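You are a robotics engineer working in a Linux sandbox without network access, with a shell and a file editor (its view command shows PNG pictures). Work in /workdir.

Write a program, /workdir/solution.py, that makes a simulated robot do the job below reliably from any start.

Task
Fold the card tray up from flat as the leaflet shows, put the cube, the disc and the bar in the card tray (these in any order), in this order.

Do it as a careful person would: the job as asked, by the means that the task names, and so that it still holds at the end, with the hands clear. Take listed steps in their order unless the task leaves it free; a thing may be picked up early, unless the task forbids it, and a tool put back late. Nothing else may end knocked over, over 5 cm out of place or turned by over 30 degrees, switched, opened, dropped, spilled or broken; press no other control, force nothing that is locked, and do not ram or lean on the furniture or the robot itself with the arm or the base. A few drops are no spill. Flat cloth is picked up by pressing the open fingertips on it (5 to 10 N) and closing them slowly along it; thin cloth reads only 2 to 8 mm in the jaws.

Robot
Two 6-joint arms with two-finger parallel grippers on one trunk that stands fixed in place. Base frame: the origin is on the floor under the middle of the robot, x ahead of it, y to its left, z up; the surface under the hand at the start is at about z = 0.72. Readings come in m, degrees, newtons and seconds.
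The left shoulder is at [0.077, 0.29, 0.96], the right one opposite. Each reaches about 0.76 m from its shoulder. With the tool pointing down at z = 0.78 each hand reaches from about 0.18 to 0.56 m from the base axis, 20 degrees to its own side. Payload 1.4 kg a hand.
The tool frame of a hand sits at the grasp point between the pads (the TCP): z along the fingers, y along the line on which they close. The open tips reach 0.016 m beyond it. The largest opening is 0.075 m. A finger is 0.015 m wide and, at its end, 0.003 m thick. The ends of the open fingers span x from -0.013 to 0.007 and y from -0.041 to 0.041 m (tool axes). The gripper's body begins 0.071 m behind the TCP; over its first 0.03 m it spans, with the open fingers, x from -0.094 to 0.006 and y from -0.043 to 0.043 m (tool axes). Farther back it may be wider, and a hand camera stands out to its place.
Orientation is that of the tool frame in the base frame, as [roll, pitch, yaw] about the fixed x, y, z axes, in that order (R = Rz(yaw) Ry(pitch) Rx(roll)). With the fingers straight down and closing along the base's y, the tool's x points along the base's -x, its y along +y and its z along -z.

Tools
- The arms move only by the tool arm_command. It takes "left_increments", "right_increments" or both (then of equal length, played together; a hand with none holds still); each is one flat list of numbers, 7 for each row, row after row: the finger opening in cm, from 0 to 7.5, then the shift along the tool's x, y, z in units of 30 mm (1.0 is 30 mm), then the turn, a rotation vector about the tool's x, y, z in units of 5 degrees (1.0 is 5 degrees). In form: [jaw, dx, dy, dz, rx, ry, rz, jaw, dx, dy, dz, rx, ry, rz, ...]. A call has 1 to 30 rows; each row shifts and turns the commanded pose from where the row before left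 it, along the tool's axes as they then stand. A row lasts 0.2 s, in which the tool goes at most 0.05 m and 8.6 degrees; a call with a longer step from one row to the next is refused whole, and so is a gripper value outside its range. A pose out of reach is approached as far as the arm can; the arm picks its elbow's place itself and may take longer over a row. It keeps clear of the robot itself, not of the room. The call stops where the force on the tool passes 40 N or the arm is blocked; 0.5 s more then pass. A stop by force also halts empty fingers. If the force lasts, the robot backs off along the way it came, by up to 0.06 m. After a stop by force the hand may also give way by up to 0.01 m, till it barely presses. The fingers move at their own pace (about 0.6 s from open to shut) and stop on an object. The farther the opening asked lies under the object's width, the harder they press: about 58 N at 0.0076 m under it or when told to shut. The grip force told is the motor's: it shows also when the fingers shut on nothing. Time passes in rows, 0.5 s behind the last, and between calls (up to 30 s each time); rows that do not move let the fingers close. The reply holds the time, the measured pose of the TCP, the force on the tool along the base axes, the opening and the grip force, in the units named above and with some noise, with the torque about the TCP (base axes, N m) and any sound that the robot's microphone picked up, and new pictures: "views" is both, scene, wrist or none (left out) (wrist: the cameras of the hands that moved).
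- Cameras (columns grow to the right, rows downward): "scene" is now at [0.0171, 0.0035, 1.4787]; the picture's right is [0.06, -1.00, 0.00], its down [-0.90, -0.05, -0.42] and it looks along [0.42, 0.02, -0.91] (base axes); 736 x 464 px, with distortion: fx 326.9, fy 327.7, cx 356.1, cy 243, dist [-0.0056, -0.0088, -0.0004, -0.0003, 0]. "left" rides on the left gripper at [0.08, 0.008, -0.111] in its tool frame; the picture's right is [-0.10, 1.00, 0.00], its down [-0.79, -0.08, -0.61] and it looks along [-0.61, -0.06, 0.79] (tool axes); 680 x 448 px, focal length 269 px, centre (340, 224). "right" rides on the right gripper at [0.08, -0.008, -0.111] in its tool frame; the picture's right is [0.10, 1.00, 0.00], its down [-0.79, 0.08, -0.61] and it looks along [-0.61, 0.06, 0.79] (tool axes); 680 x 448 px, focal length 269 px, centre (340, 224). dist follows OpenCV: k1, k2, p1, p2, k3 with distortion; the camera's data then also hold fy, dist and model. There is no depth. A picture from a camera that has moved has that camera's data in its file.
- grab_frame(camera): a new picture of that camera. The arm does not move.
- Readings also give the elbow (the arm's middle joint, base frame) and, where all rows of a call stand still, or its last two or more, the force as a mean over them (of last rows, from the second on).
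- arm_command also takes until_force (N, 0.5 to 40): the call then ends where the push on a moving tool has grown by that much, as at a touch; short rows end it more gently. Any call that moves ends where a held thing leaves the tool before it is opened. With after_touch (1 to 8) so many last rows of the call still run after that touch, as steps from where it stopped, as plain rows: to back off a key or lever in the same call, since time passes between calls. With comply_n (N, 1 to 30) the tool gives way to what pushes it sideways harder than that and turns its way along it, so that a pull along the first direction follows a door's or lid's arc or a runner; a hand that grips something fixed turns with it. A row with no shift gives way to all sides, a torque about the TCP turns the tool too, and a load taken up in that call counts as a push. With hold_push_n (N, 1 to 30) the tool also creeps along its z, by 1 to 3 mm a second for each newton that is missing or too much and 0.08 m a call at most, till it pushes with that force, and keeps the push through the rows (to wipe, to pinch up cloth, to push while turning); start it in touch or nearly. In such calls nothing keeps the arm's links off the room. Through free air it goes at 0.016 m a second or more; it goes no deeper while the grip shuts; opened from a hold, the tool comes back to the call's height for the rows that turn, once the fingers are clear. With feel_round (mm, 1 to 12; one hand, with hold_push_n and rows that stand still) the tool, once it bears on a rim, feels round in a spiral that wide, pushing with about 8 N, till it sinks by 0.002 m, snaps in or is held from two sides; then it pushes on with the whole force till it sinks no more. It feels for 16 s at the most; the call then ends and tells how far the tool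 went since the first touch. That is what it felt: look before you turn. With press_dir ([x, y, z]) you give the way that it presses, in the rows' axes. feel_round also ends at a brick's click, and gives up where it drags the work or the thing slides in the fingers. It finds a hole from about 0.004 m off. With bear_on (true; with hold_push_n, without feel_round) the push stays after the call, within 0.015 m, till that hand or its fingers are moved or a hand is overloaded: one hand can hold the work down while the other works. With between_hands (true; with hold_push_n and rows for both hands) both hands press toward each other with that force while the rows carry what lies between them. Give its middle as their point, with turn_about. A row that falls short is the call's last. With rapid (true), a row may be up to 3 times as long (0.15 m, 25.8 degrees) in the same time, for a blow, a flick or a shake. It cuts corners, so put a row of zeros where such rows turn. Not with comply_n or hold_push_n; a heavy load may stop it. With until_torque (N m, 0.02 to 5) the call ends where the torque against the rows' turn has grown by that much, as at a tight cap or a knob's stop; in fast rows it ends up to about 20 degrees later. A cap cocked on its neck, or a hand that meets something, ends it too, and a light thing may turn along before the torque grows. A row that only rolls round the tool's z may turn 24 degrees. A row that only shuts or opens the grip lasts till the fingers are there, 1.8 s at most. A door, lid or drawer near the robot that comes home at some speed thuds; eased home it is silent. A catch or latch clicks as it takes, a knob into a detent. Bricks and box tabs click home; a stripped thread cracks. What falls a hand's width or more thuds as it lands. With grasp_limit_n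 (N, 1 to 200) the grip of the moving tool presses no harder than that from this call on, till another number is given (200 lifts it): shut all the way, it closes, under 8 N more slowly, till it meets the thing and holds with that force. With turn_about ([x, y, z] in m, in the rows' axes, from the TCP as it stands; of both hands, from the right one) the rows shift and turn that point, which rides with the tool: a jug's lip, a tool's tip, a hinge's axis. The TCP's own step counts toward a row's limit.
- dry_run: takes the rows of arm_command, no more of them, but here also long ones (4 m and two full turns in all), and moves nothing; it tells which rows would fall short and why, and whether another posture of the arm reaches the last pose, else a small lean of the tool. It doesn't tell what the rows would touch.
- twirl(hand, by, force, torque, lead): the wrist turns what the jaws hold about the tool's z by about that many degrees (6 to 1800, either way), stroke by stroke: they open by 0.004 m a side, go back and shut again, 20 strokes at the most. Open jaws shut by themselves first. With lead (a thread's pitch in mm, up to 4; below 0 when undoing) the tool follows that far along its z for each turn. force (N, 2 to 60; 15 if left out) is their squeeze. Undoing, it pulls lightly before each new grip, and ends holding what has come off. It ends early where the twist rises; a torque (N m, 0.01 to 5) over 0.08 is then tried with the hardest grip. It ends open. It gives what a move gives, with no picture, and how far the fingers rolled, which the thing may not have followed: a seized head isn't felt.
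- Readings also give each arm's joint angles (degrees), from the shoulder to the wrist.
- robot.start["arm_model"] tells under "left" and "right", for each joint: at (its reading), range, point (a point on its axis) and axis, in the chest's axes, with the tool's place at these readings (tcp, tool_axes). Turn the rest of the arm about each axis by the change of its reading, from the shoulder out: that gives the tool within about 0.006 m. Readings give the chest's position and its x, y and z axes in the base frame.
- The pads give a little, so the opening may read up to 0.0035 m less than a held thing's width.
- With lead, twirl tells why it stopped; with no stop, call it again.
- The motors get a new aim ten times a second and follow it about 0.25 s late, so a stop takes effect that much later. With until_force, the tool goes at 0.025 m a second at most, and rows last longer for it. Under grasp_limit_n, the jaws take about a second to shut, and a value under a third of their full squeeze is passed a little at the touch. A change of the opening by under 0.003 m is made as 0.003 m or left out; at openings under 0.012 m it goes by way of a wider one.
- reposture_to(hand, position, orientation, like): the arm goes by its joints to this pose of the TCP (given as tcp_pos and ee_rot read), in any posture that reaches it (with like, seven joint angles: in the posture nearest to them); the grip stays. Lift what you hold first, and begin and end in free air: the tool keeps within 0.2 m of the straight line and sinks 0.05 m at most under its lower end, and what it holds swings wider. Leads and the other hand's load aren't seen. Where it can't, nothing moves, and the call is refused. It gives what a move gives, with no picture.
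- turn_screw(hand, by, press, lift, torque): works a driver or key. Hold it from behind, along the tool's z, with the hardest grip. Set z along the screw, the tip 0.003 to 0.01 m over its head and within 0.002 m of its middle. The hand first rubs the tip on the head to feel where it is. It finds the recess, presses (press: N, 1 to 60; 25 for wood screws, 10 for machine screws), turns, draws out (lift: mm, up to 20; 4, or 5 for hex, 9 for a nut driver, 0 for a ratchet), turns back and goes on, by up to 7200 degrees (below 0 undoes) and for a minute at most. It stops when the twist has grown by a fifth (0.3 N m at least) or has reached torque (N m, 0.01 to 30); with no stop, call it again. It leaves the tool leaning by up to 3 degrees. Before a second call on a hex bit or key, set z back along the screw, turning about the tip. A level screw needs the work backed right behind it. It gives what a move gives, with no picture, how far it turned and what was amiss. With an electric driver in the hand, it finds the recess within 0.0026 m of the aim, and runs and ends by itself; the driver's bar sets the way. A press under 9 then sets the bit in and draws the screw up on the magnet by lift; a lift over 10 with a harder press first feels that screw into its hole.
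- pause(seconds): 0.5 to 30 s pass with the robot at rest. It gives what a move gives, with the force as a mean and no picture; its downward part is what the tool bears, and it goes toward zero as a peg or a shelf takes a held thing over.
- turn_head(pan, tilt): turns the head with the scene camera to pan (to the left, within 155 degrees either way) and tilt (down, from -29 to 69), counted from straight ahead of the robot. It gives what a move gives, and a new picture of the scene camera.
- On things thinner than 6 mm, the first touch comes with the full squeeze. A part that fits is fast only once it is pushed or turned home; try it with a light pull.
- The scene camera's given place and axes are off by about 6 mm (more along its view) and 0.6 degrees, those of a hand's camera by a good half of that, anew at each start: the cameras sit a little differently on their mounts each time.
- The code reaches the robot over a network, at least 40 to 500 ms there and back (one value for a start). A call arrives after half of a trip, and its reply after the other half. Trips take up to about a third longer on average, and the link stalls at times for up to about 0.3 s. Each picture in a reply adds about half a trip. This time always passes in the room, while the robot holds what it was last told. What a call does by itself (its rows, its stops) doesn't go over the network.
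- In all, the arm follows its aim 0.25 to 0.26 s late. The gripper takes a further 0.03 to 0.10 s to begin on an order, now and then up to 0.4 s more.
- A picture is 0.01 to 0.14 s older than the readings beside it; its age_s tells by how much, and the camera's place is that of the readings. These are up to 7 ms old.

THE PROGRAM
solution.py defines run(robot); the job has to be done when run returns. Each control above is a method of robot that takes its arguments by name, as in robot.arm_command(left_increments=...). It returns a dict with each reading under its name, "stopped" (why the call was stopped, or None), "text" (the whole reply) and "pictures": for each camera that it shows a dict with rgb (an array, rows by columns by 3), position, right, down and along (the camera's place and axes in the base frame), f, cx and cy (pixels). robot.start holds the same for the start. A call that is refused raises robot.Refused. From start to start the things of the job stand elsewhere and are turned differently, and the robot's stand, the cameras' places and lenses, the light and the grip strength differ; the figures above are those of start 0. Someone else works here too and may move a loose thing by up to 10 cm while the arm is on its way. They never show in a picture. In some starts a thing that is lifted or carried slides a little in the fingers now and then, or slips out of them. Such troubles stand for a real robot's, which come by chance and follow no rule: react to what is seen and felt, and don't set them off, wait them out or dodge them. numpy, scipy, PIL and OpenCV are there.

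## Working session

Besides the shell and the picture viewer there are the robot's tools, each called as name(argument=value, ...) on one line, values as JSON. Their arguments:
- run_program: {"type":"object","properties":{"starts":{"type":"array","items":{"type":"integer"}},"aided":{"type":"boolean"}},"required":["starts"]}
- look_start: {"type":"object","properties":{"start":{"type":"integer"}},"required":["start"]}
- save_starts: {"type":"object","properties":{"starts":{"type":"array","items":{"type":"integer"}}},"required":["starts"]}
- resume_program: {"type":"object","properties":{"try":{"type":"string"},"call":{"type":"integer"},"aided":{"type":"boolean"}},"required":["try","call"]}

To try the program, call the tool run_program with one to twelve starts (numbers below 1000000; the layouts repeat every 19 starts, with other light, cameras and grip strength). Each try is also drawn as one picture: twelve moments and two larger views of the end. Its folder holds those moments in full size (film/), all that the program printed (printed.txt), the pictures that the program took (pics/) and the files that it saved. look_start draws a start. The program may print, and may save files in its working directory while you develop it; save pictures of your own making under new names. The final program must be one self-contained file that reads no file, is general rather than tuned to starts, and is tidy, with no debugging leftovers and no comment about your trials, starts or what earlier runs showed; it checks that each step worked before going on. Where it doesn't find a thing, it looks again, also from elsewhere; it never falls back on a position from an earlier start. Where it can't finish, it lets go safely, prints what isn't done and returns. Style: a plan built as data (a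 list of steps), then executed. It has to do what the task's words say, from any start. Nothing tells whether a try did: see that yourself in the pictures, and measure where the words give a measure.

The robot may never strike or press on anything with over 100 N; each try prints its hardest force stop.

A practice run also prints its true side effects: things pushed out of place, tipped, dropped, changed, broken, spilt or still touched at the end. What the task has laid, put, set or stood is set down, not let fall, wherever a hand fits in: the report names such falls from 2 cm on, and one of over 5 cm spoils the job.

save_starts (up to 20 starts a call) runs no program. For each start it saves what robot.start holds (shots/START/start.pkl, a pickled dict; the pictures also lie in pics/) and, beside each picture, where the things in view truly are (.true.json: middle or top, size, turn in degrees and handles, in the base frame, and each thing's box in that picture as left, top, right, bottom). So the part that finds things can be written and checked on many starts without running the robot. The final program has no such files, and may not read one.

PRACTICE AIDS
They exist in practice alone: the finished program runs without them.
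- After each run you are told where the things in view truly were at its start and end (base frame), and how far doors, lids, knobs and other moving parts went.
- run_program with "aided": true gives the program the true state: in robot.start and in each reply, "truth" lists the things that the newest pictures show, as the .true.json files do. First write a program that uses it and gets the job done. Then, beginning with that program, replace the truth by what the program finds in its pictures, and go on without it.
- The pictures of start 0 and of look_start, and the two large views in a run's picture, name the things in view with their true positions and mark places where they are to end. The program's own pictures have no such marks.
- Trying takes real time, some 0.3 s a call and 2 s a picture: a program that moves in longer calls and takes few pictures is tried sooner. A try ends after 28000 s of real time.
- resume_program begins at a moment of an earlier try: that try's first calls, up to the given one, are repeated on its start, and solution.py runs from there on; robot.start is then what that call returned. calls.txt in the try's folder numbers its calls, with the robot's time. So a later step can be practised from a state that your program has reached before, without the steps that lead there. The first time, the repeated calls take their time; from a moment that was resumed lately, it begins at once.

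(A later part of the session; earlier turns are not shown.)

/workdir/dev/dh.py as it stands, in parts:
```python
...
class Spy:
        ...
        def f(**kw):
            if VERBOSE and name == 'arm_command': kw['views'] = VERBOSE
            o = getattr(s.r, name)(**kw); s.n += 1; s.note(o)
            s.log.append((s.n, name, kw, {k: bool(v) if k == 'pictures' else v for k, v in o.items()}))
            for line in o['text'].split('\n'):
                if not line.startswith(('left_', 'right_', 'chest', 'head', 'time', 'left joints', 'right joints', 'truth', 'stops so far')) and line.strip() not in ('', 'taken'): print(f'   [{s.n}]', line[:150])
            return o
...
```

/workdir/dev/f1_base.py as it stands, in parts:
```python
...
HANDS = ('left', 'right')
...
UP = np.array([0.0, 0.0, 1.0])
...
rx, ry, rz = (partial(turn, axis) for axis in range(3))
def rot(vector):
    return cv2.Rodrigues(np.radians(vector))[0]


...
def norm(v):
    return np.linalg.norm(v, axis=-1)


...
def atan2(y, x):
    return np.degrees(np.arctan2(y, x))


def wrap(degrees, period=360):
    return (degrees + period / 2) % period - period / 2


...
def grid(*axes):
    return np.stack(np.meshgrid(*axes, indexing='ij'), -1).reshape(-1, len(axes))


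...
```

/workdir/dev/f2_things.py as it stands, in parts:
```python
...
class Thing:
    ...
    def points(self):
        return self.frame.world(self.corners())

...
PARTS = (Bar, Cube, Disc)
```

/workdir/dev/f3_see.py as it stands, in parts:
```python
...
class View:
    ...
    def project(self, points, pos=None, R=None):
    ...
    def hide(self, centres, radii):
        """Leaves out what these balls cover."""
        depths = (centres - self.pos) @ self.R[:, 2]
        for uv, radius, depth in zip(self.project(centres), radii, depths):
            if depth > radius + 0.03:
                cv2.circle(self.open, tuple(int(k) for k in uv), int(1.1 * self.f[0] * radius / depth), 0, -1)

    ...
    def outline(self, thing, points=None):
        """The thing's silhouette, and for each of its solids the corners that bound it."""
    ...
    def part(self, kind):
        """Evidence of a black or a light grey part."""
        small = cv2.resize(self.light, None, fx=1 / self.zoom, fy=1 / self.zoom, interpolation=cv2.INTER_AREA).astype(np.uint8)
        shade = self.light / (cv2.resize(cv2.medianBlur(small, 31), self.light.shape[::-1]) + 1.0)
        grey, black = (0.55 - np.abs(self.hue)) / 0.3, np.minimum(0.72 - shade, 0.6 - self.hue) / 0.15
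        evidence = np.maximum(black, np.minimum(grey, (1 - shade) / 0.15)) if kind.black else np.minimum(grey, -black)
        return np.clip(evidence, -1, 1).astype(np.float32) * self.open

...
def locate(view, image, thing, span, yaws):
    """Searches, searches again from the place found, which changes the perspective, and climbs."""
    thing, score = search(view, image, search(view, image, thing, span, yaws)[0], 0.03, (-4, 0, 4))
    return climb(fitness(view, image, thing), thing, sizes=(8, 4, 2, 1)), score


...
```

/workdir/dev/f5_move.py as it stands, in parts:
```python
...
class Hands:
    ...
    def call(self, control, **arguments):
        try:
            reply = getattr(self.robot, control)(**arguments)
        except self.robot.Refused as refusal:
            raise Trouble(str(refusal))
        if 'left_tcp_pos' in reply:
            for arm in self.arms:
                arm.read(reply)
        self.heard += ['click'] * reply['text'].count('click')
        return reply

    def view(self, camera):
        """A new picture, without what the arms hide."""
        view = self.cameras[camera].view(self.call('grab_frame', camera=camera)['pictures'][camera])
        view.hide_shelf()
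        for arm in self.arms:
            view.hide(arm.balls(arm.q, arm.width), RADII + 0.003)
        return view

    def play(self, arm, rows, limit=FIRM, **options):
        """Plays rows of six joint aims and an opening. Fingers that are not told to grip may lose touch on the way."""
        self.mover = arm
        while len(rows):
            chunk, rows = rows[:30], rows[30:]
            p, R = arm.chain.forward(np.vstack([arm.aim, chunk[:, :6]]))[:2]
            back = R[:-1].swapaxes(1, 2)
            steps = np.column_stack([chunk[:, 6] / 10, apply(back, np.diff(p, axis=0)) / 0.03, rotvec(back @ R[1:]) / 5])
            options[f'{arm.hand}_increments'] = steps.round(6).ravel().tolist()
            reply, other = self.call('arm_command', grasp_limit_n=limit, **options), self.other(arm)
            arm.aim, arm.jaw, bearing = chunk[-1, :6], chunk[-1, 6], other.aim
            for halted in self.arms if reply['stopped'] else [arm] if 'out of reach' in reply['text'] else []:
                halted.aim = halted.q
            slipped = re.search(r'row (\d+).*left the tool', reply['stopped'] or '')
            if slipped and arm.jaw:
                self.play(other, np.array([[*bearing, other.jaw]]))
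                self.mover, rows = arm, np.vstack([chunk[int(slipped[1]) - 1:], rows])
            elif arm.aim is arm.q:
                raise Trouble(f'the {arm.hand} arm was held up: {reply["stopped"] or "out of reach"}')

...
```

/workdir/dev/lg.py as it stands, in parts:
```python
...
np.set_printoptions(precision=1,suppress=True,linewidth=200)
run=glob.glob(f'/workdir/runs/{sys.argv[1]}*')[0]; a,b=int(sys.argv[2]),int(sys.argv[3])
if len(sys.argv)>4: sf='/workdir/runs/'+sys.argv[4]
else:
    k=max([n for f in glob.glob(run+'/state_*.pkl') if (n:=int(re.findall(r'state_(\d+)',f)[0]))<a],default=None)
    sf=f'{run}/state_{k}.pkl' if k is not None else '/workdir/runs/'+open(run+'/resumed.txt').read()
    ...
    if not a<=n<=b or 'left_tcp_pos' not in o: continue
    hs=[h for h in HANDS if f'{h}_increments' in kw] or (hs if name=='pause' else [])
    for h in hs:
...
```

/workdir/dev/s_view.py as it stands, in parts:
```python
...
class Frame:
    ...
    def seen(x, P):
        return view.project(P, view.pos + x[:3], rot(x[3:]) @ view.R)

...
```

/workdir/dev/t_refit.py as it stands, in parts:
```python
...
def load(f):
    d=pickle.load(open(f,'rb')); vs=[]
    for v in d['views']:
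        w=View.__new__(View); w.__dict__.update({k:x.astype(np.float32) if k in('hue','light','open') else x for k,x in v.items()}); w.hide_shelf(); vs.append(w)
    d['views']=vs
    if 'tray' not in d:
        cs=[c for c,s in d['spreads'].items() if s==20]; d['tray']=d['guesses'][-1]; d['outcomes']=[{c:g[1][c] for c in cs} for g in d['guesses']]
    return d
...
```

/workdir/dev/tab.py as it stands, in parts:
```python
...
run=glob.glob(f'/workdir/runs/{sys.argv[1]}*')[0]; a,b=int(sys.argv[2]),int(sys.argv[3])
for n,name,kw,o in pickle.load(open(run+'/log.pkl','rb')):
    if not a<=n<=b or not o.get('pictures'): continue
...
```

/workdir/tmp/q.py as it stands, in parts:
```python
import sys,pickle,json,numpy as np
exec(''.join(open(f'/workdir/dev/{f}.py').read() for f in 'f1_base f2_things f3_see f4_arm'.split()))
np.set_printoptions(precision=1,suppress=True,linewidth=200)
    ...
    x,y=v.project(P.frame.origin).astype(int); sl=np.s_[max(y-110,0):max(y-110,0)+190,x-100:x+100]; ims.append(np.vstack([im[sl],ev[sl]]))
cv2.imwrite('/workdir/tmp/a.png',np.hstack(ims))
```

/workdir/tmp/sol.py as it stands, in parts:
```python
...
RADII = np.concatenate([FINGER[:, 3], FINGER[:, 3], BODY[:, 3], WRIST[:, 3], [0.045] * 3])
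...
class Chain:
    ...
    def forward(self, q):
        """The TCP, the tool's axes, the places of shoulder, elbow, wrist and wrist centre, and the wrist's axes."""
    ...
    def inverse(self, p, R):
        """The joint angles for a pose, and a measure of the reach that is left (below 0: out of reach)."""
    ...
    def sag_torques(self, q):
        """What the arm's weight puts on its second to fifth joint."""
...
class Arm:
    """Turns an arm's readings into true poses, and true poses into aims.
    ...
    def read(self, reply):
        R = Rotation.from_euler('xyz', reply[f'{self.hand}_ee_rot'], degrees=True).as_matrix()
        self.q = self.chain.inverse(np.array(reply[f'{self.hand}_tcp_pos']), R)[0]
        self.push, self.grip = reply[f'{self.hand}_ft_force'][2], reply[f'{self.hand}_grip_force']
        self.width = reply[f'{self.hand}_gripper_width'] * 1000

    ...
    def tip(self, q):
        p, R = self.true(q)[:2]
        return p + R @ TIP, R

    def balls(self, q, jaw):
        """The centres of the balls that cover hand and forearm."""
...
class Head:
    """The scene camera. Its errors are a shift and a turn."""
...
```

```bash
cd /workdir/dev; sed -i "s#run=glob.glob(f'/workdir/runs/{sys.argv\[1\]}\*')\[0\]#run=glob.glob(f'/workdir/runs/{sys.argv[1]}'.replace(':','_start')+('' if ':' in sys.argv[1] else '*'))[0]#" lg.py; python lg.py 077:4 43 60 | cut -c1-150; echo; python lg.py 077:4 109 130 | cut -c1-150; echo;  python lg.py 077:2 68 90 | cut -c1-150
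```

```text
43 r 16 tip [ 2.2 83.3 84.8] h179 t4 r3 F [ 4.  -5.7  0.4] jaw 69/69.0 g0  
45 r 12 tip [ 1.6 84.2 -0.2] h179 t4 r3 F [ 2.9 -4.6  9.3] jaw 69/68.8 g0  
46 r 2 tip [ 2.8 84.3 -1.5] h179 t4 r3 F [ 0.9 -6.2 18.3] jaw 69/68.6 g0  
47 r 2 tip [ 2.9 84.3 -1.8] h179 t4 r3 F [ 0.2 -5.8 22.9] jaw 69/68.5 g0  
48 r 1 tip [ 2.9 84.1 -1.8] h179 t3 r3 F [-3.4  0.2 21. ] jaw 69/68.6 g0  
49 r 1 tip [ 3.1 83.6 -2.3] h179 t3 r3 F [-2.3 -1.7 25.8] jaw 69/68.6 g0  
50 r 1 tip [ 3.  84.1 -2.2] h179 t3 r3 F [ 0.6 -2.5 23.3] jaw 66/66.2 g4  
51 r 1 tip [ 2.9 84.7 -2.2] h179 t3 r3 F [-0.4 -2.  25.1] jaw 63/64.9 g9  
52 r 1 tip [ 3.  83.2 -3.1] h180 t3 r3 F [-2.4  3.4 22.6] jaw 60/62.8 g16  
53 r 4 tip [ 3. 82.  1.] h-180 t4 r-5 F [-1.2  1.4 27.5] jaw 60/62.5 g14  
54 r 4 tip [ 4.  82.2  5.9] h-179 t3 r-15 F [-0.8 -3.8 31.7] jaw 60/61.6 g9  
55 r 1 tip [ 3.4 83.4  7.8] h-179 t3 r-16 F [-1.  -3.8 29. ] jaw 60/61.6 g9  
56 r 1 tip [ 3.4 83.6  8.3] h-179 t3 r-16 F [-2.7 -1.3 23.8] jaw 60/61.6 g9  
57 r P tip [ 3.4 83.9  8.3] h-179 t3 r-16 F [-2.1 -2.5 22.4] jaw 0/61.4 g7  
58 r 2 tip [ 3.1 82.8 10.4] h-179 t3 r-19 F [-1.6 -2.6 24.9] jaw 60/61.0 g5  
59 r P tip [ 3.1 83.1 10.7] h-179 t3 r-20 F [-1.6 -3.4 21.9] jaw 0/61.0 g5  
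60 r 2 tip [ 3.2 82.2 12.4] h-178 t3 r-23 F [-2.3 -5.5 23.9] jaw 60/59.6 g0  

109 r 16 tip [ 2.1 80.8 84.6] h179 t4 r3 F [ 3.2 -5.3  0.8] jaw 66/66.5 g0  
111 r 12 tip [ 1.8 81.3  2. ] h179 t4 r3 F [-1.1 -0.1 12.8] jaw 66/66.5 g0  
112 r 2 tip [ 2.9 81.5  0.9] h179 t4 r3 F [-0.  -4.7 21.9] jaw 66/66.4 g0  
113 r 1 tip [ 3.1 81.4  0.6] h179 t4 r3 F [-0.6 -3.3 23.9] jaw 66/66.4 g0  
114 r 1 tip [ 3.1 81.2  0.6] h179 t4 r3 F [-2.8 -0.8 23.5] jaw 66/66.5 g0  
115 r 1 tip [ 3.1 82.6  0.1] h179 t4 r3 F [-2.5 -0.4 21.4] jaw 63/63.4 g0  
116 r 1 tip [ 3.3 84.3  0.2] h179 t4 r2 F [-1.7 -1.7 20.6] jaw 60/60.2 g0  
117 r 1 tip [ 3.  85.8 -0.1] h179 t4 r2 F [-0.4 -3.3 19.6] jaw 57/56.3 g0  
118 r 1 tip [ 3.2 86.7 -0.3] h180 t4 r2 F [-2.1  0.8 20.9] jaw 54/53.4 g1  
119 r 1 tip [ 3.1 87.9 -0.5] h180 t3 r2 F [ 0.5 -2.5 20.2] jaw 50/50.3 g0  
120 r 5 tip [ 2.2 86.2  3.3] h-179 t4 r-8 F [-1.6  1.1 20.5] jaw 50/50.2 g0  
121 r 1 tip [ 2.5 86.4  3. ] h-179 t4 r-8 F [ 1.5 -3.6 23.2] jaw 50/50.2 g0  
122 r 5 tip [ 3.  85.2  7.5] h-178 t3 r-18 F [-0.6 -3.8 24.9] jaw 50/50.2 g0  
123 r 5 tip [ 2.8 83.6 12.2] h-177 t2 r-29 F [-2.1 -7.8 25.1] jaw 50/50.0 g0  
124 r P tip [ 3.  85.  12.6] h-177 t2 r-29 F [-0.5 -7.4 22.1] jaw 0/50.0 g0  
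125 r 2 tip [ 3.1 84.4 14.1] h-177 t2 r-33 F [-1.7 -6.6 21.3] jaw 50/49.9 g0  
126 r 1 tip [ 3.3 84.6 13.8] h-177 t2 r-34 F [-1.1 -9.3 26.1] jaw 50/49.9 g0  
127 r P tip [ 3.3 86.2 14.3] h-177 t2 r-34 F [ 0.6 -7.5 21.8] jaw 0/49.9 g0  
128 r 2 tip [ 3.1 85.2 16.1] h-177 t1 r-38 F [ 0.5 -5.4 18.9] jaw 50/49.9 g0  
129 r 1 tip [ 3.4 86.4 15.9] h-178 t1 r-39 F [ 2.1 -9.4 23.5] jaw 50/49.8 g0  
130 r P tip [ 3.3 88.  16.4] h-178 t1 r-39 F [ 1.2 -6.7 19.6] jaw 0/49.8 g0  

68 r 15 tip [ 1.4 84.3 85.2] h179 t5 r3 F [ 4.4 -7.4  1.2] jaw 68/68.1 g0  
70 r 12 tip [ 1.5 85.6  0.1] h179 t5 r3 F [ 3.3 -5.6  7.8] jaw 68/68.1 g0  
71 r 2 tip [ 1.8 85.3 -1. ] h179 t4 r3 F [-0.1 -0.  12.5] jaw 68/67.7 g0  
72 r 2 tip [ 2.1 85.3 -2.5] h179 t4 r3 F [ 1.2 -6.2 19.2] jaw 68/67.7 g0  
73 r 1 tip [ 2.4 85.5 -2.9] h179 t4 r3 F [ 0.1 -5.3 20.8] jaw 68/67.7 g0  
74 r 1 tip [ 2.9 85.3 -3.6] h179 t4 r3 F [ 0.6 -5.6 24.2] jaw 68/67.3 g0  
75 r 1 tip [ 2.8 84.9 -3.7] h179 t4 r3 F [-3.1  0.5 23.1] jaw 68/67.3 g0  
76 r 1 tip [ 3.  85.  -3.9] h179 t4 r3 F [-3.   1.3 23.4] jaw 65/64.8 g1  
77 r 1 tip [ 3.  84.7 -3.7] h179 t4 r3 F [-1.9  0.  23.8] jaw 62/62.2 g4  
78 r 1 tip [ 2.4 85.8 -3.4] h179 t4 r3 F [ 0.6 -3.3 24.1] jaw 59/59.9 g9  
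79 r 1 tip [ 3.  84.9 -4.1] h179 t4 r3 F [-1.9  2.9 23. ] jaw 55/58.8 g20  
80 r 5 tip [ 2.4 83.6  0.2] h-180 t4 r-6 F [-0.3 -0.1 26. ] jaw 55/58.5 g17  
81 r 5 tip [ 3.4 83.1  5.6] h-179 t3 r-16 F [-0.7 -4.8 30.3] jaw 55/57.7 g13  
82 r 1 tip [ 2.9 83.9  6.6] h-179 t3 r-16 F [-1.9 -2.2 27.9] jaw 55/57.3 g12  
83 r 5 tip [ 3.2 82.2 10.9] h-179 t3 r-26 F [-2.6 -8.  28.9] jaw 55/56.2 g6  
84 r 1 tip [ 3.1 82.3 11.3] h-179 t3 r-26 F [-2.  -7.2 27. ] jaw 55/56.2 g6  
85 r P tip [ 3.5 83.  11.3] h-179 t3 r-26 F [-1.4 -7.4 25.9] jaw 0/56.2 g5  
86 r 2 tip [ 2.8 84.8 14.1] h-178 t3 r-31 F [-0.1 -7.4 22.5] jaw 55/55.5 g0  
87 r P tip [ 2.9 86.2 14.2] h-178 t3 r-31 F [ 0.2 -7.7 20.4] jaw 0/55.5 g0  
88 r 2 tip [ 2.9 85.  16. ] h-178 t2 r-36 F [-1.  -6.9 19.8] jaw 55/55.5 g0  
89 r 1 tip [ 2.9 86.2 15.9] h-178 t2 r-36 F [  1.1 -10.5  24. ] jaw 55/55.5 g0  
90 r P tip [ 2.8 87.3 16.2] h-178 t2 r-37 F [ 0.4 -8.7 21.1] jaw 0/55.5 g0  
```

```bash
cd /workdir/dev; cat > t_fric.py <<'E'
"""dev: aim minus reading per joint against the last direction of motion"""
import sys,pickle,glob,numpy as np
exec(''.join(open(f'/workdir/dev/{f}.py').read() for f in 'f1_base f2_things f3_see f4_arm'.split()))
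np.set_printoptions(precision=2,suppress=True,linewidth=200)
import matplotlib; matplotlib.use('Agg'); import matplotlib.pyplot as plt
runs=sys.argv[1:]
fig,ax=plt.subplots(len(runs)*2,6,figsize=(18,2.2*len(runs)*2))
for r,run in enumerate(runs):
    d=pickle.load(open(sorted(glob.glob(run+'/state_*.pkl'))[0],'rb'))
    for k,h in enumerate(HANDS):
        arm=Arm(d['start'],h); p,R=arm.chain.forward(arm.q)[:2]; hist=[arm.q]; data=[]
        for n,name,kw,o in pickle.load(open(run+'/log.pkl','rb')):
            if 'left_tcp_pos' not in o: continue
            arm.read(o)
            if f'{h}_increments' in kw:
                for row in np.reshape(kw[f'{h}_increments'],(-1,7)):
                    p=p+R@row[1:4]*0.03; R=R@rot(row[4:]*5); hist.append(arm.chain.inverse(p,R)[0])
                if not o['stopped'] and 'out of reach' not in o['text'] and arm.tip(arm.q)[0][2]>0.79 and (arm.jaw>0):
                    H=np.array(hist[-40:]); run_=np.zeros(6)
                    for j in range(6):
                        dq=np.diff(H[:,j])[::-1]; dq=dq[np.abs(dq)>1e-3]
                        if len(dq):
                            s=np.sign(dq[0]); m=np.argmax(np.sign(dq)!=s) or len(dq); run_[j]=dq[:m].sum()
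                    data.append((run_,hist[-1]-arm.q,np.abs(H[-1]-H[-2]).max()<1e-2))
            if o['stopped'] or (f'{h}_increments' in kw and 'out of reach' in o['text']): p,R=arm.chain.forward(arm.q)[:2]; hist.append(arm.q)
        X,Y,S=map(np.array,zip(*data))
        for j in range(6):
            a=ax[2*r+k,j]; a.scatter(np.arcsinh(X[:,j]),Y[:,j],s=6,c=np.where(S,'b','r')); a.set_ylim(-2,2); a.grid(); a.set_title(f'{run[-6:]} {h} j{j+1}',fontsize=8)
plt.tight_layout(); plt.savefig('/workdir/tmp/a.png',dpi=75)
E
python t_fric.py ../runs/077_start2 ../runs/077_start3 2>&1 | tail -3
```

```text
    import matplotlib; matplotlib.use('Agg'); import matplotlib.pyplot as plt
    ^^^^^^^^^^^^^^^^^
ModuleNotFoundError: No module named 'matplotlib'
```

```bash
cd /workdir/dev; python - <<'E'
s=open('t_fric.py').read()
s=s.replace("import matplotlib; matplotlib.use('Agg'); import matplotlib.pyplot as plt\n","").replace("fig,ax=plt.subplots(len(runs)*2,6,figsize=(18,2.2*len(runs)*2))\n","")
s=s[:s.index("        for j in range(6):\n            a=ax")]+'''        print(run[-6:],h,len(X),S.sum())
        for j in range(6):
            out=''
            for lo,hi in ((-999,-5),(-5,-1),(-1,0),(0,1),(1,5),(5,999)):
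                m=(X[:,j]>lo)&(X[:,j]<hi)
                out+=f' {m.sum():3d}:{Y[m,j].mean():5.2f}~{Y[m,j].std():.2f}' if m.sum()>1 else ' '*15
            print(f'  j{j+1}',out)
'''
open('t_fric.py','w').write(s)
E
python t_fric.py ../runs/077_start2 ../runs/077_start3 ../runs/077_start4 2>&1 | tail -42
```

```text
start2 left 40 29
  j1   14: 0.05~0.14                                 6: 0.08~0.10                 17: 0.15~0.24
  j2   25:-0.14~0.23                                                              11: 0.44~0.25
  j3   20:-0.99~0.71   2:-0.11~0.69                                               18:-0.25~0.25
  j4   11:-0.10~0.32                                 2: 0.05~0.11                 24: 1.34~0.94
  j5   11:-0.49~0.27   3:-0.30~0.01   7:-0.06~0.18   7: 0.04~0.24   2: 0.36~0.08  10: 0.45~0.18
  j6   14:-0.41~0.28                                 7: 0.30~0.52                 18: 0.65~0.35
start2 right 145 113
  j1   59:-0.88~0.73  14:-0.43~0.31   7:-0.39~0.31   2:-0.22~0.14   3:-0.12~0.12  59:-0.27~0.25
  j2   77:-0.42~0.32   7:-0.74~0.20   2:-0.23~0.04                                57:-0.16~0.34
  j3   66: 0.28~0.50  23: 0.66~0.32   3: 0.47~0.33                  2: 0.16~0.17  50: 0.65~0.58
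  j4   50:-0.68~0.46   4:-0.32~0.30                  4:-0.04~0.10   6: 0.24~0.12  80: 0.60~0.71
  j5   53:-0.69~0.25  13:-0.62~0.26   4:-0.05~0.25  15:-0.07~0.35   2: 0.35~0.04  58: 0.46~0.30
  j6   57:-0.91~0.34  14:-1.24~0.43   7:-0.53~0.68                 10: 0.05~0.33  56:-0.18~0.71
start3 left 39 29
  j1   10: 0.02~0.24                  3:-0.05~0.04   9: 0.00~0.11                 15: 0.18~0.33
  j2   22:-0.49~0.34                  2:-0.13~0.23   3: 0.05~0.08                 10:-0.15~0.37
  j3   17: 0.25~0.62                  4:-0.15~0.17                                16: 0.04~0.33
  j4   11:-0.59~0.46                  4:-0.10~0.10   4: 0.43~0.11                 19: 0.96~0.44
  j5    7:-0.36~0.17                  9: 0.01~0.12  15: 0.09~0.20                  8: 0.53~0.11
  j6    7:-0.43~0.28   5:-0.04~0.39   3:-0.19~0.10  10: 0.07~0.22   4: 0.08~0.16  10: 0.53~0.32
start3 right 145 108
  j1   72:-0.09~0.44   2: 0.08~0.12   8: 0.13~0.15   2: 0.19~0.19   8: 0.08~0.14  52: 0.12~0.29
  j2   91:-0.46~0.49                                                6: 0.11~0.32  47:-0.00~0.46
  j3   65:-0.27~0.68   7:-0.14~0.28   8: 0.33~0.59   2:-0.24~0.09   7: 1.13~1.39  56:-0.06~0.40
  j4   46:-0.34~0.60   8:-0.18~0.33                  2:-0.25~0.02                 87: 0.97~0.67
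  j5   64:-0.39~0.55   2:-0.45~0.25  10: 0.29~0.31   7:-0.10~0.34   9: 0.31~0.17  53: 0.45~0.35
  j6   61:-0.58~0.41   6:-0.48~0.24  10:-0.04~0.38                  6: 0.46~0.33  62: 0.49~0.52
start4 left 8 8
  j1    3: 0.08~0.09                                                               3:-0.00~0.04
  j2    5:-0.21~0.26                                                               3: 0.30~0.19
  j3    3:-0.03~0.39                                                               5: 0.13~0.19
  j4    5:-0.67~0.25                                                               3: 0.39~0.25
  j5    3:-0.64~0.15                                 2: 0.26~0.23                  2: 0.69~0.07
  j6    2:-0.37~0.01                                                               6: 0.57~0.13
start4 right 103 80
  j1   74:-0.20~0.23                                                              28:-0.25~0.13
  j2   41: 0.19~0.27   9:-0.09~0.12                                               53: 0.58~0.24
  j3   60:-1.20~0.63                                                              41:-0.56~0.50
  j4   28: 0.16~0.47                  5: 0.28~0.14                                69: 1.49~1.43
  j5   72:-0.62~0.36                                 2:-0.27~0.35                 29: 0.28~0.20
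  j6   36:-0.67~0.21  23:-0.93~0.15                                               44: 0.58~0.25
```

```bash
cd /workdir/dev; python lg.py 077:1 171 180 | cut -c1-150; echo; python lg.py 077:1 221 230 | cut -c1-150; echo; python lg.py 077:2 139 146 | cut -c1-150; echo; python lg.py 077:3 152 158 | cut -c1-150;  ls ../runs/077_start1/pics | sed -n 30,50p | tr '\n' ' '
```

```text
171 l 18 tip [-0.7 -1.  73.2] h1 t5 r-0 F [-4.1 -8.2  0.8] jaw 70/70.0 g0  
173 l 10 tip [ 0.2 -0.2  4.1] h1 t5 r-0 F [-0.4 -1.1  3.3] jaw 70/70.0 g0  
174 l 1 tip [-0.2 -0.3  1.9] h1 t5 r-0 F [-1.6 -1.5  4.5] jaw 70/70.0 g0  
175 l 1 tip [-0.7 -0.2  1.4] h1 t5 r-0 F [1.7 0.5 7.7] jaw 70/70.0 g0  
176 l 1 tip [-0.7 -0.4  1. ] h1 t5 r-0 F [ 3.   2.4 12.3] jaw 70/70.0 g0  
177 l 1 tip [-0.7 -0.4  1. ] h1 t5 r-0 F [ 2.6  2.8 11.4] jaw 70/70.0 g0  
178 l 8 tip [-7.3  1.2  1. ] h14 t6 r-0 F [ 5.   3.3 11.9] jaw 70/70.0 g1  
179 l 8 tip [-8.4  7.4  0.8] h32 t8 r-0 F [ 1.8 -5.2 10.2] jaw 70/69.9 g0  
180 l 8 tip [-12.   14.1   1.3] h48 t10 r-1 F [ 6.2  0.5 11.4] jaw 70/69.7 g0  

221 l 18 tip [-0.4 -1.5 73.1] h1 t5 r0 F [-6.3 -9.9  0.7] jaw 70/70.0 g0  
223 l 10 tip [-0.4  0.7  5.1] h0 t5 r0 F [ 0.1 -1.6  2.2] jaw 70/70.0 g0  
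224 l 1 tip [-0.  -0.3  2. ] h0 t5 r-0 F [3.3 5.6 7. ] jaw 70/69.9 g0  
225 l 1 tip [-0.2 -0.2  1.7] h0 t5 r-0 F [3.8 6.4 8.2] jaw 70/69.9 g0  
226 l 1 tip [-0.2 -0.2  1.7] h0 t5 r-0 F [4.8 6.3 7.7] jaw 70/69.9 g0  
227 l 1 tip [ 0.3 -0.6  1.3] h0 t5 r-0 F [-4.8 -8.   8.4] jaw 70/70.0 g0  
228 l 8 tip [-9.5 -2.4  1.6] h15 t5 r1 F [ 3.2  7.1 11.6] jaw 70/69.9 g0  
229 l 8 tip [-19.4  -7.1   1.2] h32 t6 r0 F [ 0.9  4.2 10.5] jaw 70/69.9 g0  
230 l 8 tip [-28.7 -11.8   1.1] h47 t6 r0 F [-3.1 -4.7  8.7] jaw 70/70.0 g0  

139 r 15 tip [ 47.5 134.1  89.8] h166 t25 r29 F [ 1.5 -6.2  0.9] jaw 40/40.0 g0  
141 r 30 tip [-6.9 43.6 32. ] h-172 t30 r-15 F [ 2.  -4.7 22.2] jaw 0/2.2 g53  
142 r 4 tip [-9.3 48.5 28.9] h-163 t26 r-36 F [ 0.6 -2.   7.5] jaw 0/1.9 g53  
143 r P tip [-9.5 48.9 29.1] h-162 t26 r-36 F [ 0.9 -1.1  7.2] jaw 0/1.9 g53  
144 r 17 tip [-1.1 89.5 83.5] h171 t28 r17 F [-1.6  0.7 -2.3] jaw 40/40.0 g0  
145 r 7 tip [123.7   7.7  62.3] h171 t49 r2 F [ 0.2  4.2 -2.3] jaw 75/75.1 g0  

152 r 12 tip [ 70.5 136.9 100.2] h178 t4 r25 F [ 4.9 -6.7  0. ] jaw 40/39.6 g0  
154 r 30 tip [65.2 34.5 34.4] h-179 t4 r-11 F [ 0.6 -1.7 10.7] jaw 0/2.2 g51  stopped in row 30 (right hand): the force on the tool passed its limit a
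155 r 9 tip [65.  34.5 35.2] h-179 t4 r-11 F [-0.1 -0.4  1.9] jaw 0/2.2 g51  stopped in row 3 (right hand): the force on the tool changed by as much a
156 r 5 tip [65.2 35.1 35.1] h-179 t4 r-11 F [-2.1  0.2 -0.4] jaw 30/30.2 g0  
157 r 8 tip [ 68.9  18.9 125.7] h-179 t4 r-11 F [-0.   1.  -1.9] jaw 30/30.2 g0  
158 l 5 tip [-215.6 -442.5  243.8] h129 t13 r1 F [-0.5  1.1  0.6] jaw 75/74.9 g0  
039_right.png 041_right.json 041_right.png 043_right.json 043_right.png 046_right.json 046_right.png 048_right.json 048_right.png 051_right.json 051_right.png 053_right.json 053_right.png 056_right.json 056_right.png 060_left.json 060_left.png 062_left.json 062_left.png 064_left.json 064_left.png 
```

```bash
cd /workdir/dev; cat > t_fric.py <<'E'
"""dev: aim minus reading, explained by a rigid offset of the commanded pose, gravity and friction"""
import sys,pickle,glob,numpy as np
exec(''.join(open(f'/workdir/dev/{f}.py').read() for f in 'f1_base f2_things f3_see f4_arm'.split()))
np.set_printoptions(precision=2,suppress=True,linewidth=200)
for run in sys.argv[1:]:
    d=pickle.load(open(sorted(glob.glob(run+'/state_*.pkl'))[0],'rb'))
    for k,h in enumerate(HANDS):
        arm=Arm(d['start'],h); p,R=arm.chain.forward(arm.q)[:2]; p0=p; last=arm.q; s=np.zeros(6); data=[]
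        for n,name,kw,o in pickle.load(open(run+'/log.pkl','rb')):
            if 'left_tcp_pos' not in o: continue
            arm.read(o)
            if o['stopped'] or (f'{h}_increments' in kw and 'out of reach' in o['text']): break
            if f'{h}_increments' in kw:
                for row in np.reshape(kw[f'{h}_increments'],(-1,7)):
                    p=p+R@row[1:4]*0.03; R=R@rot(row[4:]*5); q=arm.chain.inverse(p,R)[0]; s=np.clip(s+(q-last)/0.4,-1,1); last=q
                if arm.tip(arm.q)[0][2]>0.79 and arm.jaw>0 and np.abs(row[1:]).max()<1e-3: data.append((p,R,arm.q,s))
        if len(data)<20: continue
        P,Rs,Q,S=map(np.array,zip(*data)); T=arm.chain.sag_torques(Q)
        def res(x,use):
            x=x*use; W=rot(x[3:6]); q=arm.chain.inverse((P-p0)@W.T+p0+x[:3]/1000,W@Rs)[0]
            return q-Q-(x[6:10]*T)@np.eye(6)[1:5]-x[10:16]*S
        out=f'{run[-6:]} {h} n={len(Q)}'
        for label,use in (('none',[0]*16),('offset',[1]*6+[0]*10),('+grav',[1]*10+[0]*6),('+fric',[1]*16)):
            use=np.array(use); x=least_squares(lambda x:np.r_[res(x,use).ravel(),0.05*x],np.zeros(16)).x
            e=(arm.chain.forward(Q+res(x,use))[0]-arm.chain.forward(Q)[0])*1000
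            out+=f' {label} {np.sqrt((e**2).mean(0))}'
        print(out); print('     shift',x[:3],'turn',x[3:6],'grav',x[6:10],'fric',x[10:])
E
python t_fric.py ../runs/077_start2 ../runs/077_start3 ../runs/077_start4 2>&1 | tail -42
```

```text
start2 left n=25 none [2.06 1.82 2.22] offset [2.17 1.91 1.64] +grav [2.05 1.99 1.75] +fric [0.81 1.14 0.99]
     shift [-1.45 -0.12 -1.29] turn [-0.06  0.05  0.09] grav [-0.01  0.01 -0.09 -0.71] fric [0.04 0.31 0.2  0.5  0.36 0.52]
start2 right n=109 none [2.48 3.18 1.52] offset [2.19 2.27 1.44] +grav [2.23 2.59 1.57] +fric [1.47 2.05 1.22]
     shift [ 0.5   2.78 -1.52] turn [0.01 0.32 0.07] grav [ 0.03  0.07 -0.92 -0.68] fric [0.09 0.15 0.08 0.34 0.45 0.47]
start3 right n=22 none [2.55 1.47 2.05] offset [2.47 1.47 1.96] +grav [2.61 1.43 1.56] +fric [1.08 1.11 1.2 ]
     shift [-0.45  0.68 -1.93] turn [-0.11  0.2   0.08] grav [ 0.04 -0.02  0.33 -0.36] fric [0.06 0.2  0.18 0.52 0.4  0.51]
start4 right n=80 none [3.44 1.01 2.54] offset [2.18 1.22 1.87] +grav [2.32 1.28 1.63] +fric [1.71 0.77 1.02]
     shift [-3.35  0.49 -2.07] turn [-0.13  0.35  0.12] grav [ 0.    0.04  0.28 -0.23] fric [0.07 0.25 0.01 0.34 0.38 0.6 ]
```

```bash
cd /workdir/dev; python lg.py 077:2 341 361 | cut -c1-130; echo; python lg.py 077:2 470 477 | cut -c1-130; echo; python lg.py 077:3 498 535 | cut -c1-130; python - <<'E'
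import pickle
for n,name,kw,o in pickle.load(open('/workdir/runs/077_start1/log.pkl','rb')):
    if n in (14,25): print(n,o['right_joint angles'],o['right_tcp_pos'],o['right_ee_rot'],o['right_elbow'])
E
```

```text
341 r 30 tip [96.9 -4.3 77.1] h87 t11 r19 F [ 3.6 -0.8  4.9] jaw 40/39.6 g0  
342 r 21 tip [84.5 -4.3 10.8] h91 t12 r-0 F [ 2.8 -1.9  5.1] jaw 34/34.4 g2  
343 r 8 tip [96.3 -3.9 12.2] h90 t12 r-1 F [ 1.7  5.3 -1.7] jaw 0/8.9 g34  
344 r P tip [96.4 -4.1 12.3] h90 t12 r-1 F [ 3.5  3.1 -2.6] jaw 0/8.5 g34  
345 r 22 tip [97.2 -4.5 12.2] h90 t12 r-1 F [ 4.5 -5.  26.5] jaw 8/8.9 g26  
346 r P tip [97.4 -4.4 12.2] h90 t12 r-2 F [ 3.8 -4.8 25.9] jaw 0/8.9 g27  
347 r 22 tip [97.6 -5.3 12.2] h90 t11 r-2 F [ 2.9 -5.6 23.6] jaw 7/8.9 g31  
348 r P tip [97.6 -5.3 12.2] h90 t11 r-2 F [ 3.9 -5.3 23.9] jaw 0/8.9 g31  
349 r 22 tip [97.8 -4.8 10.1] h90 t12 r-2 F [ 3.3 -1.9 11.9] jaw 8/9.6 g8  
350 r P tip [97.8 -4.7  9.9] h90 t12 r-2 F [ 3.6 -1.7 11.5] jaw 0/9.2 g8  
351 r 22 tip [97.7 -4.7 14. ] h90 t11 r-2 F [ 4.7 -5.3 27.5] jaw 6/8.9 g33  
352 r P tip [97.8 -4.6 14. ] h90 t11 r-2 F [ 5.  -5.1 26.1] jaw 0/8.9 g33  
353 r 23 tip [91.9 -2.3 48.3] h90 t12 r-1 F [ 0.8 -2.1  2.5] jaw 0/0.0 g41  
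354 r 2 tip [91.1 -2.9 44. ] h90 t12 r-0 F [-1.3 -0.6  3. ] jaw 0/0.0 g41  
355 r 2 tip [90.8 -2.5 39.1] h90 t11 r-0 F [0.5 0.8 3.5] jaw 0/0.0 g41  
356 r 2 tip [89.9 -2.1 33.9] h90 t11 r0 F [ 0.1 -0.7  2.9] jaw 0/0.0 g41  
357 r 2 tip [89.6 -1.7 29.8] h90 t11 r0 F [-0.2 -0.2  3.6] jaw 0/0.0 g40  
358 r 2 tip [88.4 -1.9 24.4] h90 t11 r0 F [ 0.4 -0.   3.7] jaw 0/0.0 g41  
359 r 4 tip [87.8  2.2 99.3] h90 t13 r1 F [ 0.2 -0.  -2.9] jaw 0/0.0 g41  
360 l 7 tip [-50.7   1.9 126.6] h21 t30 r0 F [ 0.8 -0.3 -2.5] jaw 40/39.6 g0  
361 l 14 tip [-386.6 -146.1  237.2] h78 t11 r-1 F [0.9 1.7 1. ] jaw 75/74.7 g0  

470 l 21 tip [-95.4  -6.5   9.3] h90 t11 r0 F [-3.5 -3.6  9.8] jaw 8/9.2 g7  
471 l P tip [-95.4  -6.5   9.3] h90 t11 r0 F [-3.5 -2.6 10.1] jaw 0/9.2 g7  
472 l 23 tip [-93.8  -4.3  52.1] h90 t12 r-0 F [ 1.7  1.4 13.8] jaw 0/0.0 g37  
473 l 2 tip [-93.7  -4.6  50.4] h90 t12 r-0 F [ 1.   0.4 20.3] jaw 0/0.0 g38  
474 l 1 tip [-93.5  -4.9  49.7] h90 t12 r-0 F [-4.4 -3.6 23.5] jaw 0/0.0 g38  
475 l 1 tip [-94.   -4.8  49.4] h90 t11 r-0 F [-0.3 -0.7 24.8] jaw 0/0.0 g38  
476 l 3 tip [-89.5  -1.5  93.6] h90 t12 r-1 F [ 0.3  0.4 -2.4] jaw 0/0.0 g38  
477 r 7 tip [ 45.9   6.4 128.6] h-160 t29 r-0 F [-0.2  0.7 -2.2] jaw 40/40.0 g0  

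498 r 21 tip [-97.3 302.3  68. ] h103 t43 r-0 F [  6.3 -10.5   1. ] jaw 68/67.7 g0  
500 r 15 tip [-96.3 304.    1.1] h102 t43 r-0 F [-3.1  4.6 -0.4] jaw 0/0.0 g34  
501 r 5 tip [-97.  303.5  -0.5] h102 t44 r-0 F [-5.4  8.4  0.6] jaw 30/30.0 g0  
502 r 11 tip [-77.4 213.   86.6] h103 t42 r-1 F [-3.5  7.  -1.8] jaw 30/30.0 g0  
503 r 18 tip [266.5 -99.9 239. ] h76 t13 r-0 F [0.3 2.  1.4] jaw 75/74.9 g0  
505 r 22 tip [-161.3  265.8   68.4] h115 t43 r-0 F [ 7.2 -9.6  0.7] jaw 68/67.9 g0  
507 r 15 tip [-160.2  262.1    5. ] h115 t44 r-0 F [ 0.2 -0.8  0.7] jaw 0/0.0 g39  stopped in row 13 (right hand): the held thing 
508 r 5 tip [-160.2  262.1    4.8] h115 t44 r-0 F [ 1.7 -2.6  0.7] jaw 30/30.0 g0  
509 r 11 tip [-122.2  182.7   90.7] h116 t43 r-0 F [-5.2  6.1 -0.8] jaw 30/30.0 g0  
510 l 5 tip [-371.  -194.2  239.2] h93 t13 r1 F [ 0.2 -1.2  0.2] jaw 75/74.6 g0  
511 l 3 tip [-372.5 -195.2  240.6] h92 t13 r1 F [ 2.   0.3 -1.9] jaw 75/74.6 g0  
512 r 18 tip [264.8 -96.4 240.8] h77 t13 r-0 F [-0.1  2.9  1.8] jaw 75/74.9 g0  
514 r 23 tip [-173.3  295.4   69.6] h126 t50 r-1 F [  7.2 -11.2   1.7] jaw 68/67.7 g0  
516 r 15 tip [-170.2  291.9    6.6] h126 t51 r-0 F [-0.8  1.2  1.5] jaw 0/40.8 g46  
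517 r 30 tip [-157.   283.9   23.8] h125 t50 r-0 F [-2.7  2.7 -0.9] jaw 68/0.0 g39  stopped in row 4 (right hand): the held thing 
518 l 1 tip [-371.6 -195.6  241.6] h92 t13 r1 F [-1.  -2.1 -2.5] jaw 75/74.6 g0  
519 r 29 tip [ 25.1 211.8  72.5] h126 t52 r-0 F [ 0.4 -0.3 -3.3] jaw 68/67.9 g0  
521 r 15 tip [261.6 -97.6 240.4] h77 t13 r0 F [1.5 2.5 2.1] jaw 75/74.9 g0  
523 r 23 tip [-179.9  308.2   93.3] h132 t55 r0 F [  6.3 -10.2   1.5] jaw 0/0.0 g40  
525 r 11 tip [-177.4  306.1   19.6] h132 t54 r0 F [-0.5 -0.5  2.2] jaw 0/0.0 g39  
526 r 1 tip [-179.   308.4   18.4] h132 t55 r0 F [ 2.7 -6.   4.1] jaw 0/0.0 g39  
527 r 1 tip [-180.4  310.7   17.9] h133 t56 r-0 F [ 6.3 -9.7  5.2] jaw 0/0.0 g39  
528 r 1 tip [-182.1  312.5   17.5] h133 t56 r-0 F [ 6.2 -9.1  5.3] jaw 0/0.0 g39  
529 r 1 tip [-183.   314.4   17.2] h133 t57 r-0 F [ 4.9 -9.3  6. ] jaw 0/0.0 g39  
530 r 1 tip [-184.3  316.3   17. ] h133 t58 r-1 F [ 5.7 -8.4  6.3] jaw 0/0.0 g39  
531 r 3 tip [-182.4  314.    20.1] h133 t57 r-0 F [-7.1  9.7 -3. ] jaw 0/0.0 g39  
532 r 1 tip [-181.8  313.4   18.2] h133 t56 r-0 F [  6.7 -11.7   3.6] jaw 0/0.0 g38  
533 r 1 tip [-182.9  314.7   18. ] h133 t57 r-0 F [-1.7 -0.2  3. ] jaw 0/0.0 g39  
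534 r 1 tip [-182.5  315.8   17.3] h133 t57 r-0 F [ 3.2 -6.1  5.5] jaw 0/0.0 g39  
535 r 1 tip [-183.7  317.3   17. ] h133 t58 r-1 F [ 2.  -3.7  5.1] jaw 0/0.0 g39  
14 [20.9, -12.0, 0.0, 144.0, 37.8, 86.5, -7.2] [0.2332, -0.2291, 0.8546] [177.8, 10.5, -151.9] [0.0269, -0.3119, 1.218]
25 [20.9, -11.6, 0.0, 143.1, 38.2, 88.3, -4.1] [0.2363, -0.2305, 0.8567] [179.0, 10.3, -154.9] [0.0289, -0.3118, 1.219]
```

```bash
cd /workdir/dev; cat > /workdir/tmp/q2.py <<'E'
import sys,pickle,glob,numpy as np
exec(''.join(open(f'/workdir/dev/{f}.py').read() for f in 'f1_base f2_things f3_see f4_arm'.split()))
np.set_printoptions(precision=1,suppress=True,linewidth=200)
run='/workdir/runs/077_start3'
d=pickle.load(open(run+'/state_497.pkl','rb')); arms={}
for h,v in zip(HANDS,d['arms']): arms[h]=Arm(d['start'],h); arms[h].__dict__.update(v)
arm=arms['right']
for n,name,kw,o in pickle.load(open(run+'/log.pkl','rb')):
    if o.get('pictures'):
        for t in o['truth']:
            if t['name']=='disc': disc=np.array(t['centre'])
    if n in (498,500,505,507,514,516,523,525,531,535):
        arm.read(o); p,R=arm.tip(arm.q); h=atan2(R[1,2],R[0,2])
        print(n,'tip-disc along,across,z',(p-disc)@rz(h)*1000,'disc',disc*1000,arm.q)
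E
python /workdir/tmp/q2.py; ls ../runs/077_start3/pics | tail -40 | grep png | tr '\n' ' '
```

```text
498 tip-disc along,across,z [-11.6  -1.6  58. ] disc [692. -86. 730.] [ 21.3  72.7  37.   28.5 102.8  16.2]
500 tip-disc along,across,z [-10.1  -2.9  -8.9] disc [692. -86. 730.] [ 21.2  79.3  39.1  19.7 102.8  16.2]
505 tip-disc along,across,z [-5.4  0.9 58.4] disc [661. -18. 730.] [26.7 72.2 38.  27.  97.5 10.5]
507 tip-disc along,across,z [-9.2  1.4 -5. ] disc [661. -18. 730.] [26.9 75.6 46.1 14.7 97.7 10.7]
514 tip-disc along,across,z [-2.  -1.2 59.6] disc [688. -10. 730.] [24.4 74.6 37.5 17.1 88.8  1.2]
516 tip-disc along,across,z [-6.6 -1.6 -3.4] disc [688. -10. 730.] [24.4 78.5 44.7  5.1 88.7  1.3]
523 tip-disc along,across,z [-8.5 -1.3 83.3] disc [707.  -2. 730.] [22.7 74.8 34.5 15.9 81.5 -3.3]
525 tip-disc along,across,z [-11.7  -1.6   9.6] disc [707.  -2. 730.] [22.7 80.9 39.   5.4 81.6 -3.3]
531 tip-disc along,across,z [-2.5 -3.4 10.1] disc [707.  -2. 730.] [22.7 83.  36.2  4.  81.5 -3.3]
535 tip-disc along,across,z [ 0.8 -4.5  7. ] disc [707.  -2. 730.] [22.6 84.2 35.2  2.7 81.4 -3.3]
552_right.png 559_scene.png 561_right.png 566_right.png 568_scene.png 570_right.png 596_right.png 598_scene.png 600_right.png 628_right.png 630_scene.png 632_right.png 659_right.png 661_scene.png 663_right.png 691_right.png 693_scene.png 695_right.png 722_right.png 724_scene.png 
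```

```bash
cd /workdir/dev; cat /workdir/tmp/q.py; grep -n "grab_frame" ../runs/077_start3/calls.txt | sed -n '$p'; sed -n '497,501p' ../runs/077_start3/calls.txt | cut -c1-200; ls ../runs/077_start3/pics | grep png | tail -28 | tr '\n' ' '
```

```text
import sys,pickle,json,numpy as np
exec(''.join(open(f'/workdir/dev/{f}.py').read() for f in 'f1_base f2_things f3_see f4_arm'.split()))
np.set_printoptions(precision=1,suppress=True,linewidth=200)
R_='/workdir/runs/075_start0/'
d=pickle.load(open(R_+'state_464.pkl','rb')); arm=Arm(d['start'],'left'); arm.__dict__.update(d['arms'][0])
G=pickle.load(open(R_+'log.pkl','rb')); L=[(n,{**G[i-1][3],**o}) for i,(n,name,kw,o) in enumerate(G) if name=='grab_frame' and kw['camera']=='left']
import glob; F=sorted(glob.glob(R_+'pics/*left.png')); ims=[]
for (n,o),f,kind in zip(L,F,(Bar,Bar,Cube,Cube,Disc,Disc)):
    pic=json.load(open(f[:-3]+'json')); pic['rgb']=cv2.imread(f)[...,::-1]; arm.read(o); v=arm.view(pic); v.hide(arm.balls(arm.q,arm.width),RADII+.003)
    t=[t for t in o['truth'] if t['name']==kind.name][0]; P=kind((*t['centre'][:2],t['yaw']+90*(kind is Bar)))
    E=v.part(kind); seen,sc=locate(v,E,P,0.04,np.arange(-P.period/2,P.period/2,7.5)); print(n,kind.name,(seen.frame.pose-P.frame.pose)*(1000,1000,1),round(sc,2))
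    im=np.clip(pic['rgb'][...,::-1]*1.5,0,255).astype(np.uint8).copy(); ev=cv2.cvtColor(((E+1)*127).astype(np.uint8),cv2.COLOR_GRAY2BGR)
    for th,c in((P,(0,255,0)),(seen,(0,0,255))):
        uv=v.project(th.points()); cv2.polylines(ev,[uv[v.outline(th)[1][0]].astype(np.int32)],True,c,1)
    x,y=v.project(P.frame.origin).astype(int); sl=np.s_[max(y-110,0):max(y-110,0)+190,x-100:x+100]; ims.append(np.vstack([im[sl],ev[sl]]))
cv2.imwrite('/workdir/tmp/a.png',np.hstack(ims))
678:678 1831.5 s grab_frame
497 1544.5 s grab_frame
498 1552.0 s arm_command
499 1552.0 s grab_frame
500 1556.3 s arm_command
501 1557.9 s arm_command
529_left.png 533_left.png 535_scene.png 537_right.png 541_right.png 543_scene.png 545_right.png 550_scene.png 552_right.png 559_scene.png 561_right.png 566_right.png 568_scene.png 570_right.png 596_right.png 598_scene.png 600_right.png 628_right.png 630_scene.png 632_right.png 659_right.png 661_scene.png 663_right.png 691_right.png 693_scene.png 695_right.png 722_right.png 724_scene.png 
```

```bash
cd /workdir/dev; cat > t_spot.py <<'E'
"""dev: python t_spot.py [-d] RUNDIR... -> part fits in the pictures of the put stage (errors along/across the line of sight, less the tray's error)"""
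import sys,pickle,json,glob,re,numpy as np
exec(''.join(open(f'/workdir/dev/{f}.py').read() for f in 'f1_base f2_things f3_see f4_arm'.split()))
np.set_printoptions(precision=1,suppress=True,linewidth=200)
ims=[]; cam=sys.argv[1]
for run in [a for a in sys.argv[2:] if a[0]!='-']:
    S=sorted(glob.glob(run+'/state_*.pkl'),key=lambda f:int(re.findall(r'state_(\d+)',f)[0])); d=pickle.load(open(S[-1],'rb')); arms={}
    for h,v in zip(HANDS,d['arms']): arms[h]=Arm(d['start'],h); arms[h].__dict__.update(v)
    head=Head(); head.__dict__.update(d['head']); off=d['tray'][0][:2]-d['known']['card tray']['centre'][:2]
    G=pickle.load(open(run+'/log.pkl','rb')); F=sorted(glob.glob(run+'/pics/*.png'),key=lambda f:int(f.split('/')[-1].split('_')[0])); F=F[-sum(bool(g[3].get('pictures')) for g in G):]; k=-1; last={}; done=set()
    for n,name,kw,o in G:
        last={**last,**o}
        if not o.get('pictures'): continue
        k+=1; c=kw.get('camera','scene')
        if (c=='scene')!=(cam=='scene') or n<70: continue
        for a in arms.values(): a.read(last)
        for kind in PARTS:
            t=[t for t in o['truth'] if t['name']==kind.name]
            if not t: continue
            t=t[0]; key=(kind,*np.round(t['centre'][:2],2),c)
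            if key in done or c!='scene' and norm(arms[c].tip(arms[c].q)[0]-t['centre'])>0.1: continue
            done.add(key); pic=json.load(open(F[k][:-3]+'json')); pic['rgb']=cv2.imread(F[k])[...,::-1]; v=(head if c=='scene' else arms[c]).view(pic)
            for a in arms.values(): v.hide(a.balls(a.q,a.width),RADII+.003)
            P=kind((*t['centre'][:2]+off,t['yaw']+90*(kind is Bar))); E=v.part(kind); seen,sc=locate(v,E,P,0.04,np.arange(-P.period/2,P.period/2,7.5))
            e=(seen.frame.origin-P.frame.origin)@rz(atan2(*(P.frame.origin-v.pos)[1::-1]))*1000
            print(run[-10:],n,c,kind.name,np.round(t['centre'],2)*100,'err',e[:2],f'{wrap(seen.frame.yaw-P.frame.yaw,P.period):.0f} score {sc:.2f}')
            im=np.clip(pic['rgb'][...,::-1]*1.5,0,255).astype(np.uint8).copy(); ev=cv2.cvtColor(((E+1)*127).astype(np.uint8),cv2.COLOR_GRAY2BGR)
            r=20 if c=='scene' else 70; z=70/r; x,y=v.project(P.frame.origin+UP*.01).astype(int); crop=lambda i:cv2.resize(cv2.getRectSubPix(i,(2*r,2*r),(float(x)-.5,float(y)-.5)),(140,140),interpolation=cv2.INTER_CUBIC)
            im,ev=crop(im),crop(ev)
            for th,col in((P,(0,255,0)),(seen,(0,0,255))):
                uv=(v.project(th.points())-(x-r,y-r)+.5)*z; cv2.polylines(ev,[uv[v.outline(th)[1][0]].astype(np.int32)],True,col,1)
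            ims.append(np.vstack([im,ev]))
while len(ims)%9: ims.append(ims[0]*0)
cv2.imwrite('/workdir/tmp/a.png',np.vstack([np.hstack(ims[i:i+9]) for i in range(0,len(ims),9)]))
E
python t_spot.py hand ../runs/077_start2 ../runs/077_start3
```

```text
077_start2 484 left bar [66. 10. 73.] err [ 4.9 -2.9] 0 score 0.66
077_start2 488 left bar [ 39. -12.  73.] err [13.1 -0.5] 0 score 0.56
077_start2 492 left cube [53. 10. 74.] err [-2.8  2.4] -9 score 0.78
077_start2 510 left cube [39. -7. 74.] err [0. 0.] -1 score 0.54
077_start2 514 left disc [71.  4. 73.] err [ 3.  -1.7] 7 score 0.56
077_start2 518 left disc [ 55. -14.  73.] err [ 3.9 -1. ] -6 score 0.56
077_start2 522 right disc [ 55. -14.  73.] err [-3.2 -0.3] 4 score 0.64
077_start2 526 right bar [ 39. -12.  73.] err [ 4.5 -0.4] 0 score 0.45
077_start2 526 right disc [ 40. -17.  73.] err [ 4.3 -0.2] 5 score 0.69
077_start3 483 left bar [54. 10. 73.] err [ 2.4 -2.2] 0 score 0.87
077_start3 487 left bar [ 37. -13.  73.] err [ 1.  -0.6] 0 score 0.81
077_start3 491 right cube [64.  4. 74.] err [-9.3 -0.1] -0 score 0.80
077_start3 495 right bar [ 37. -13.  73.] err [0. 0.] 0 score 0.71
077_start3 495 right cube [39. -7. 74.] err [-4.5  1.6] 0 score 0.55
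077_start3 499 right disc [69. -9. 73.] err [-5.3 -2.4] -5 score 0.57
077_start3 506 right disc [66. -2. 73.] err [-5.8 -1. ] -6 score 0.56
077_start3 515 right disc [69. -1. 73.] err [-8.  -1.3] 1 score 0.56
077_start3 524 right disc [71. -0. 73.] err [-8.4 -0.1] -3 score 0.59
```

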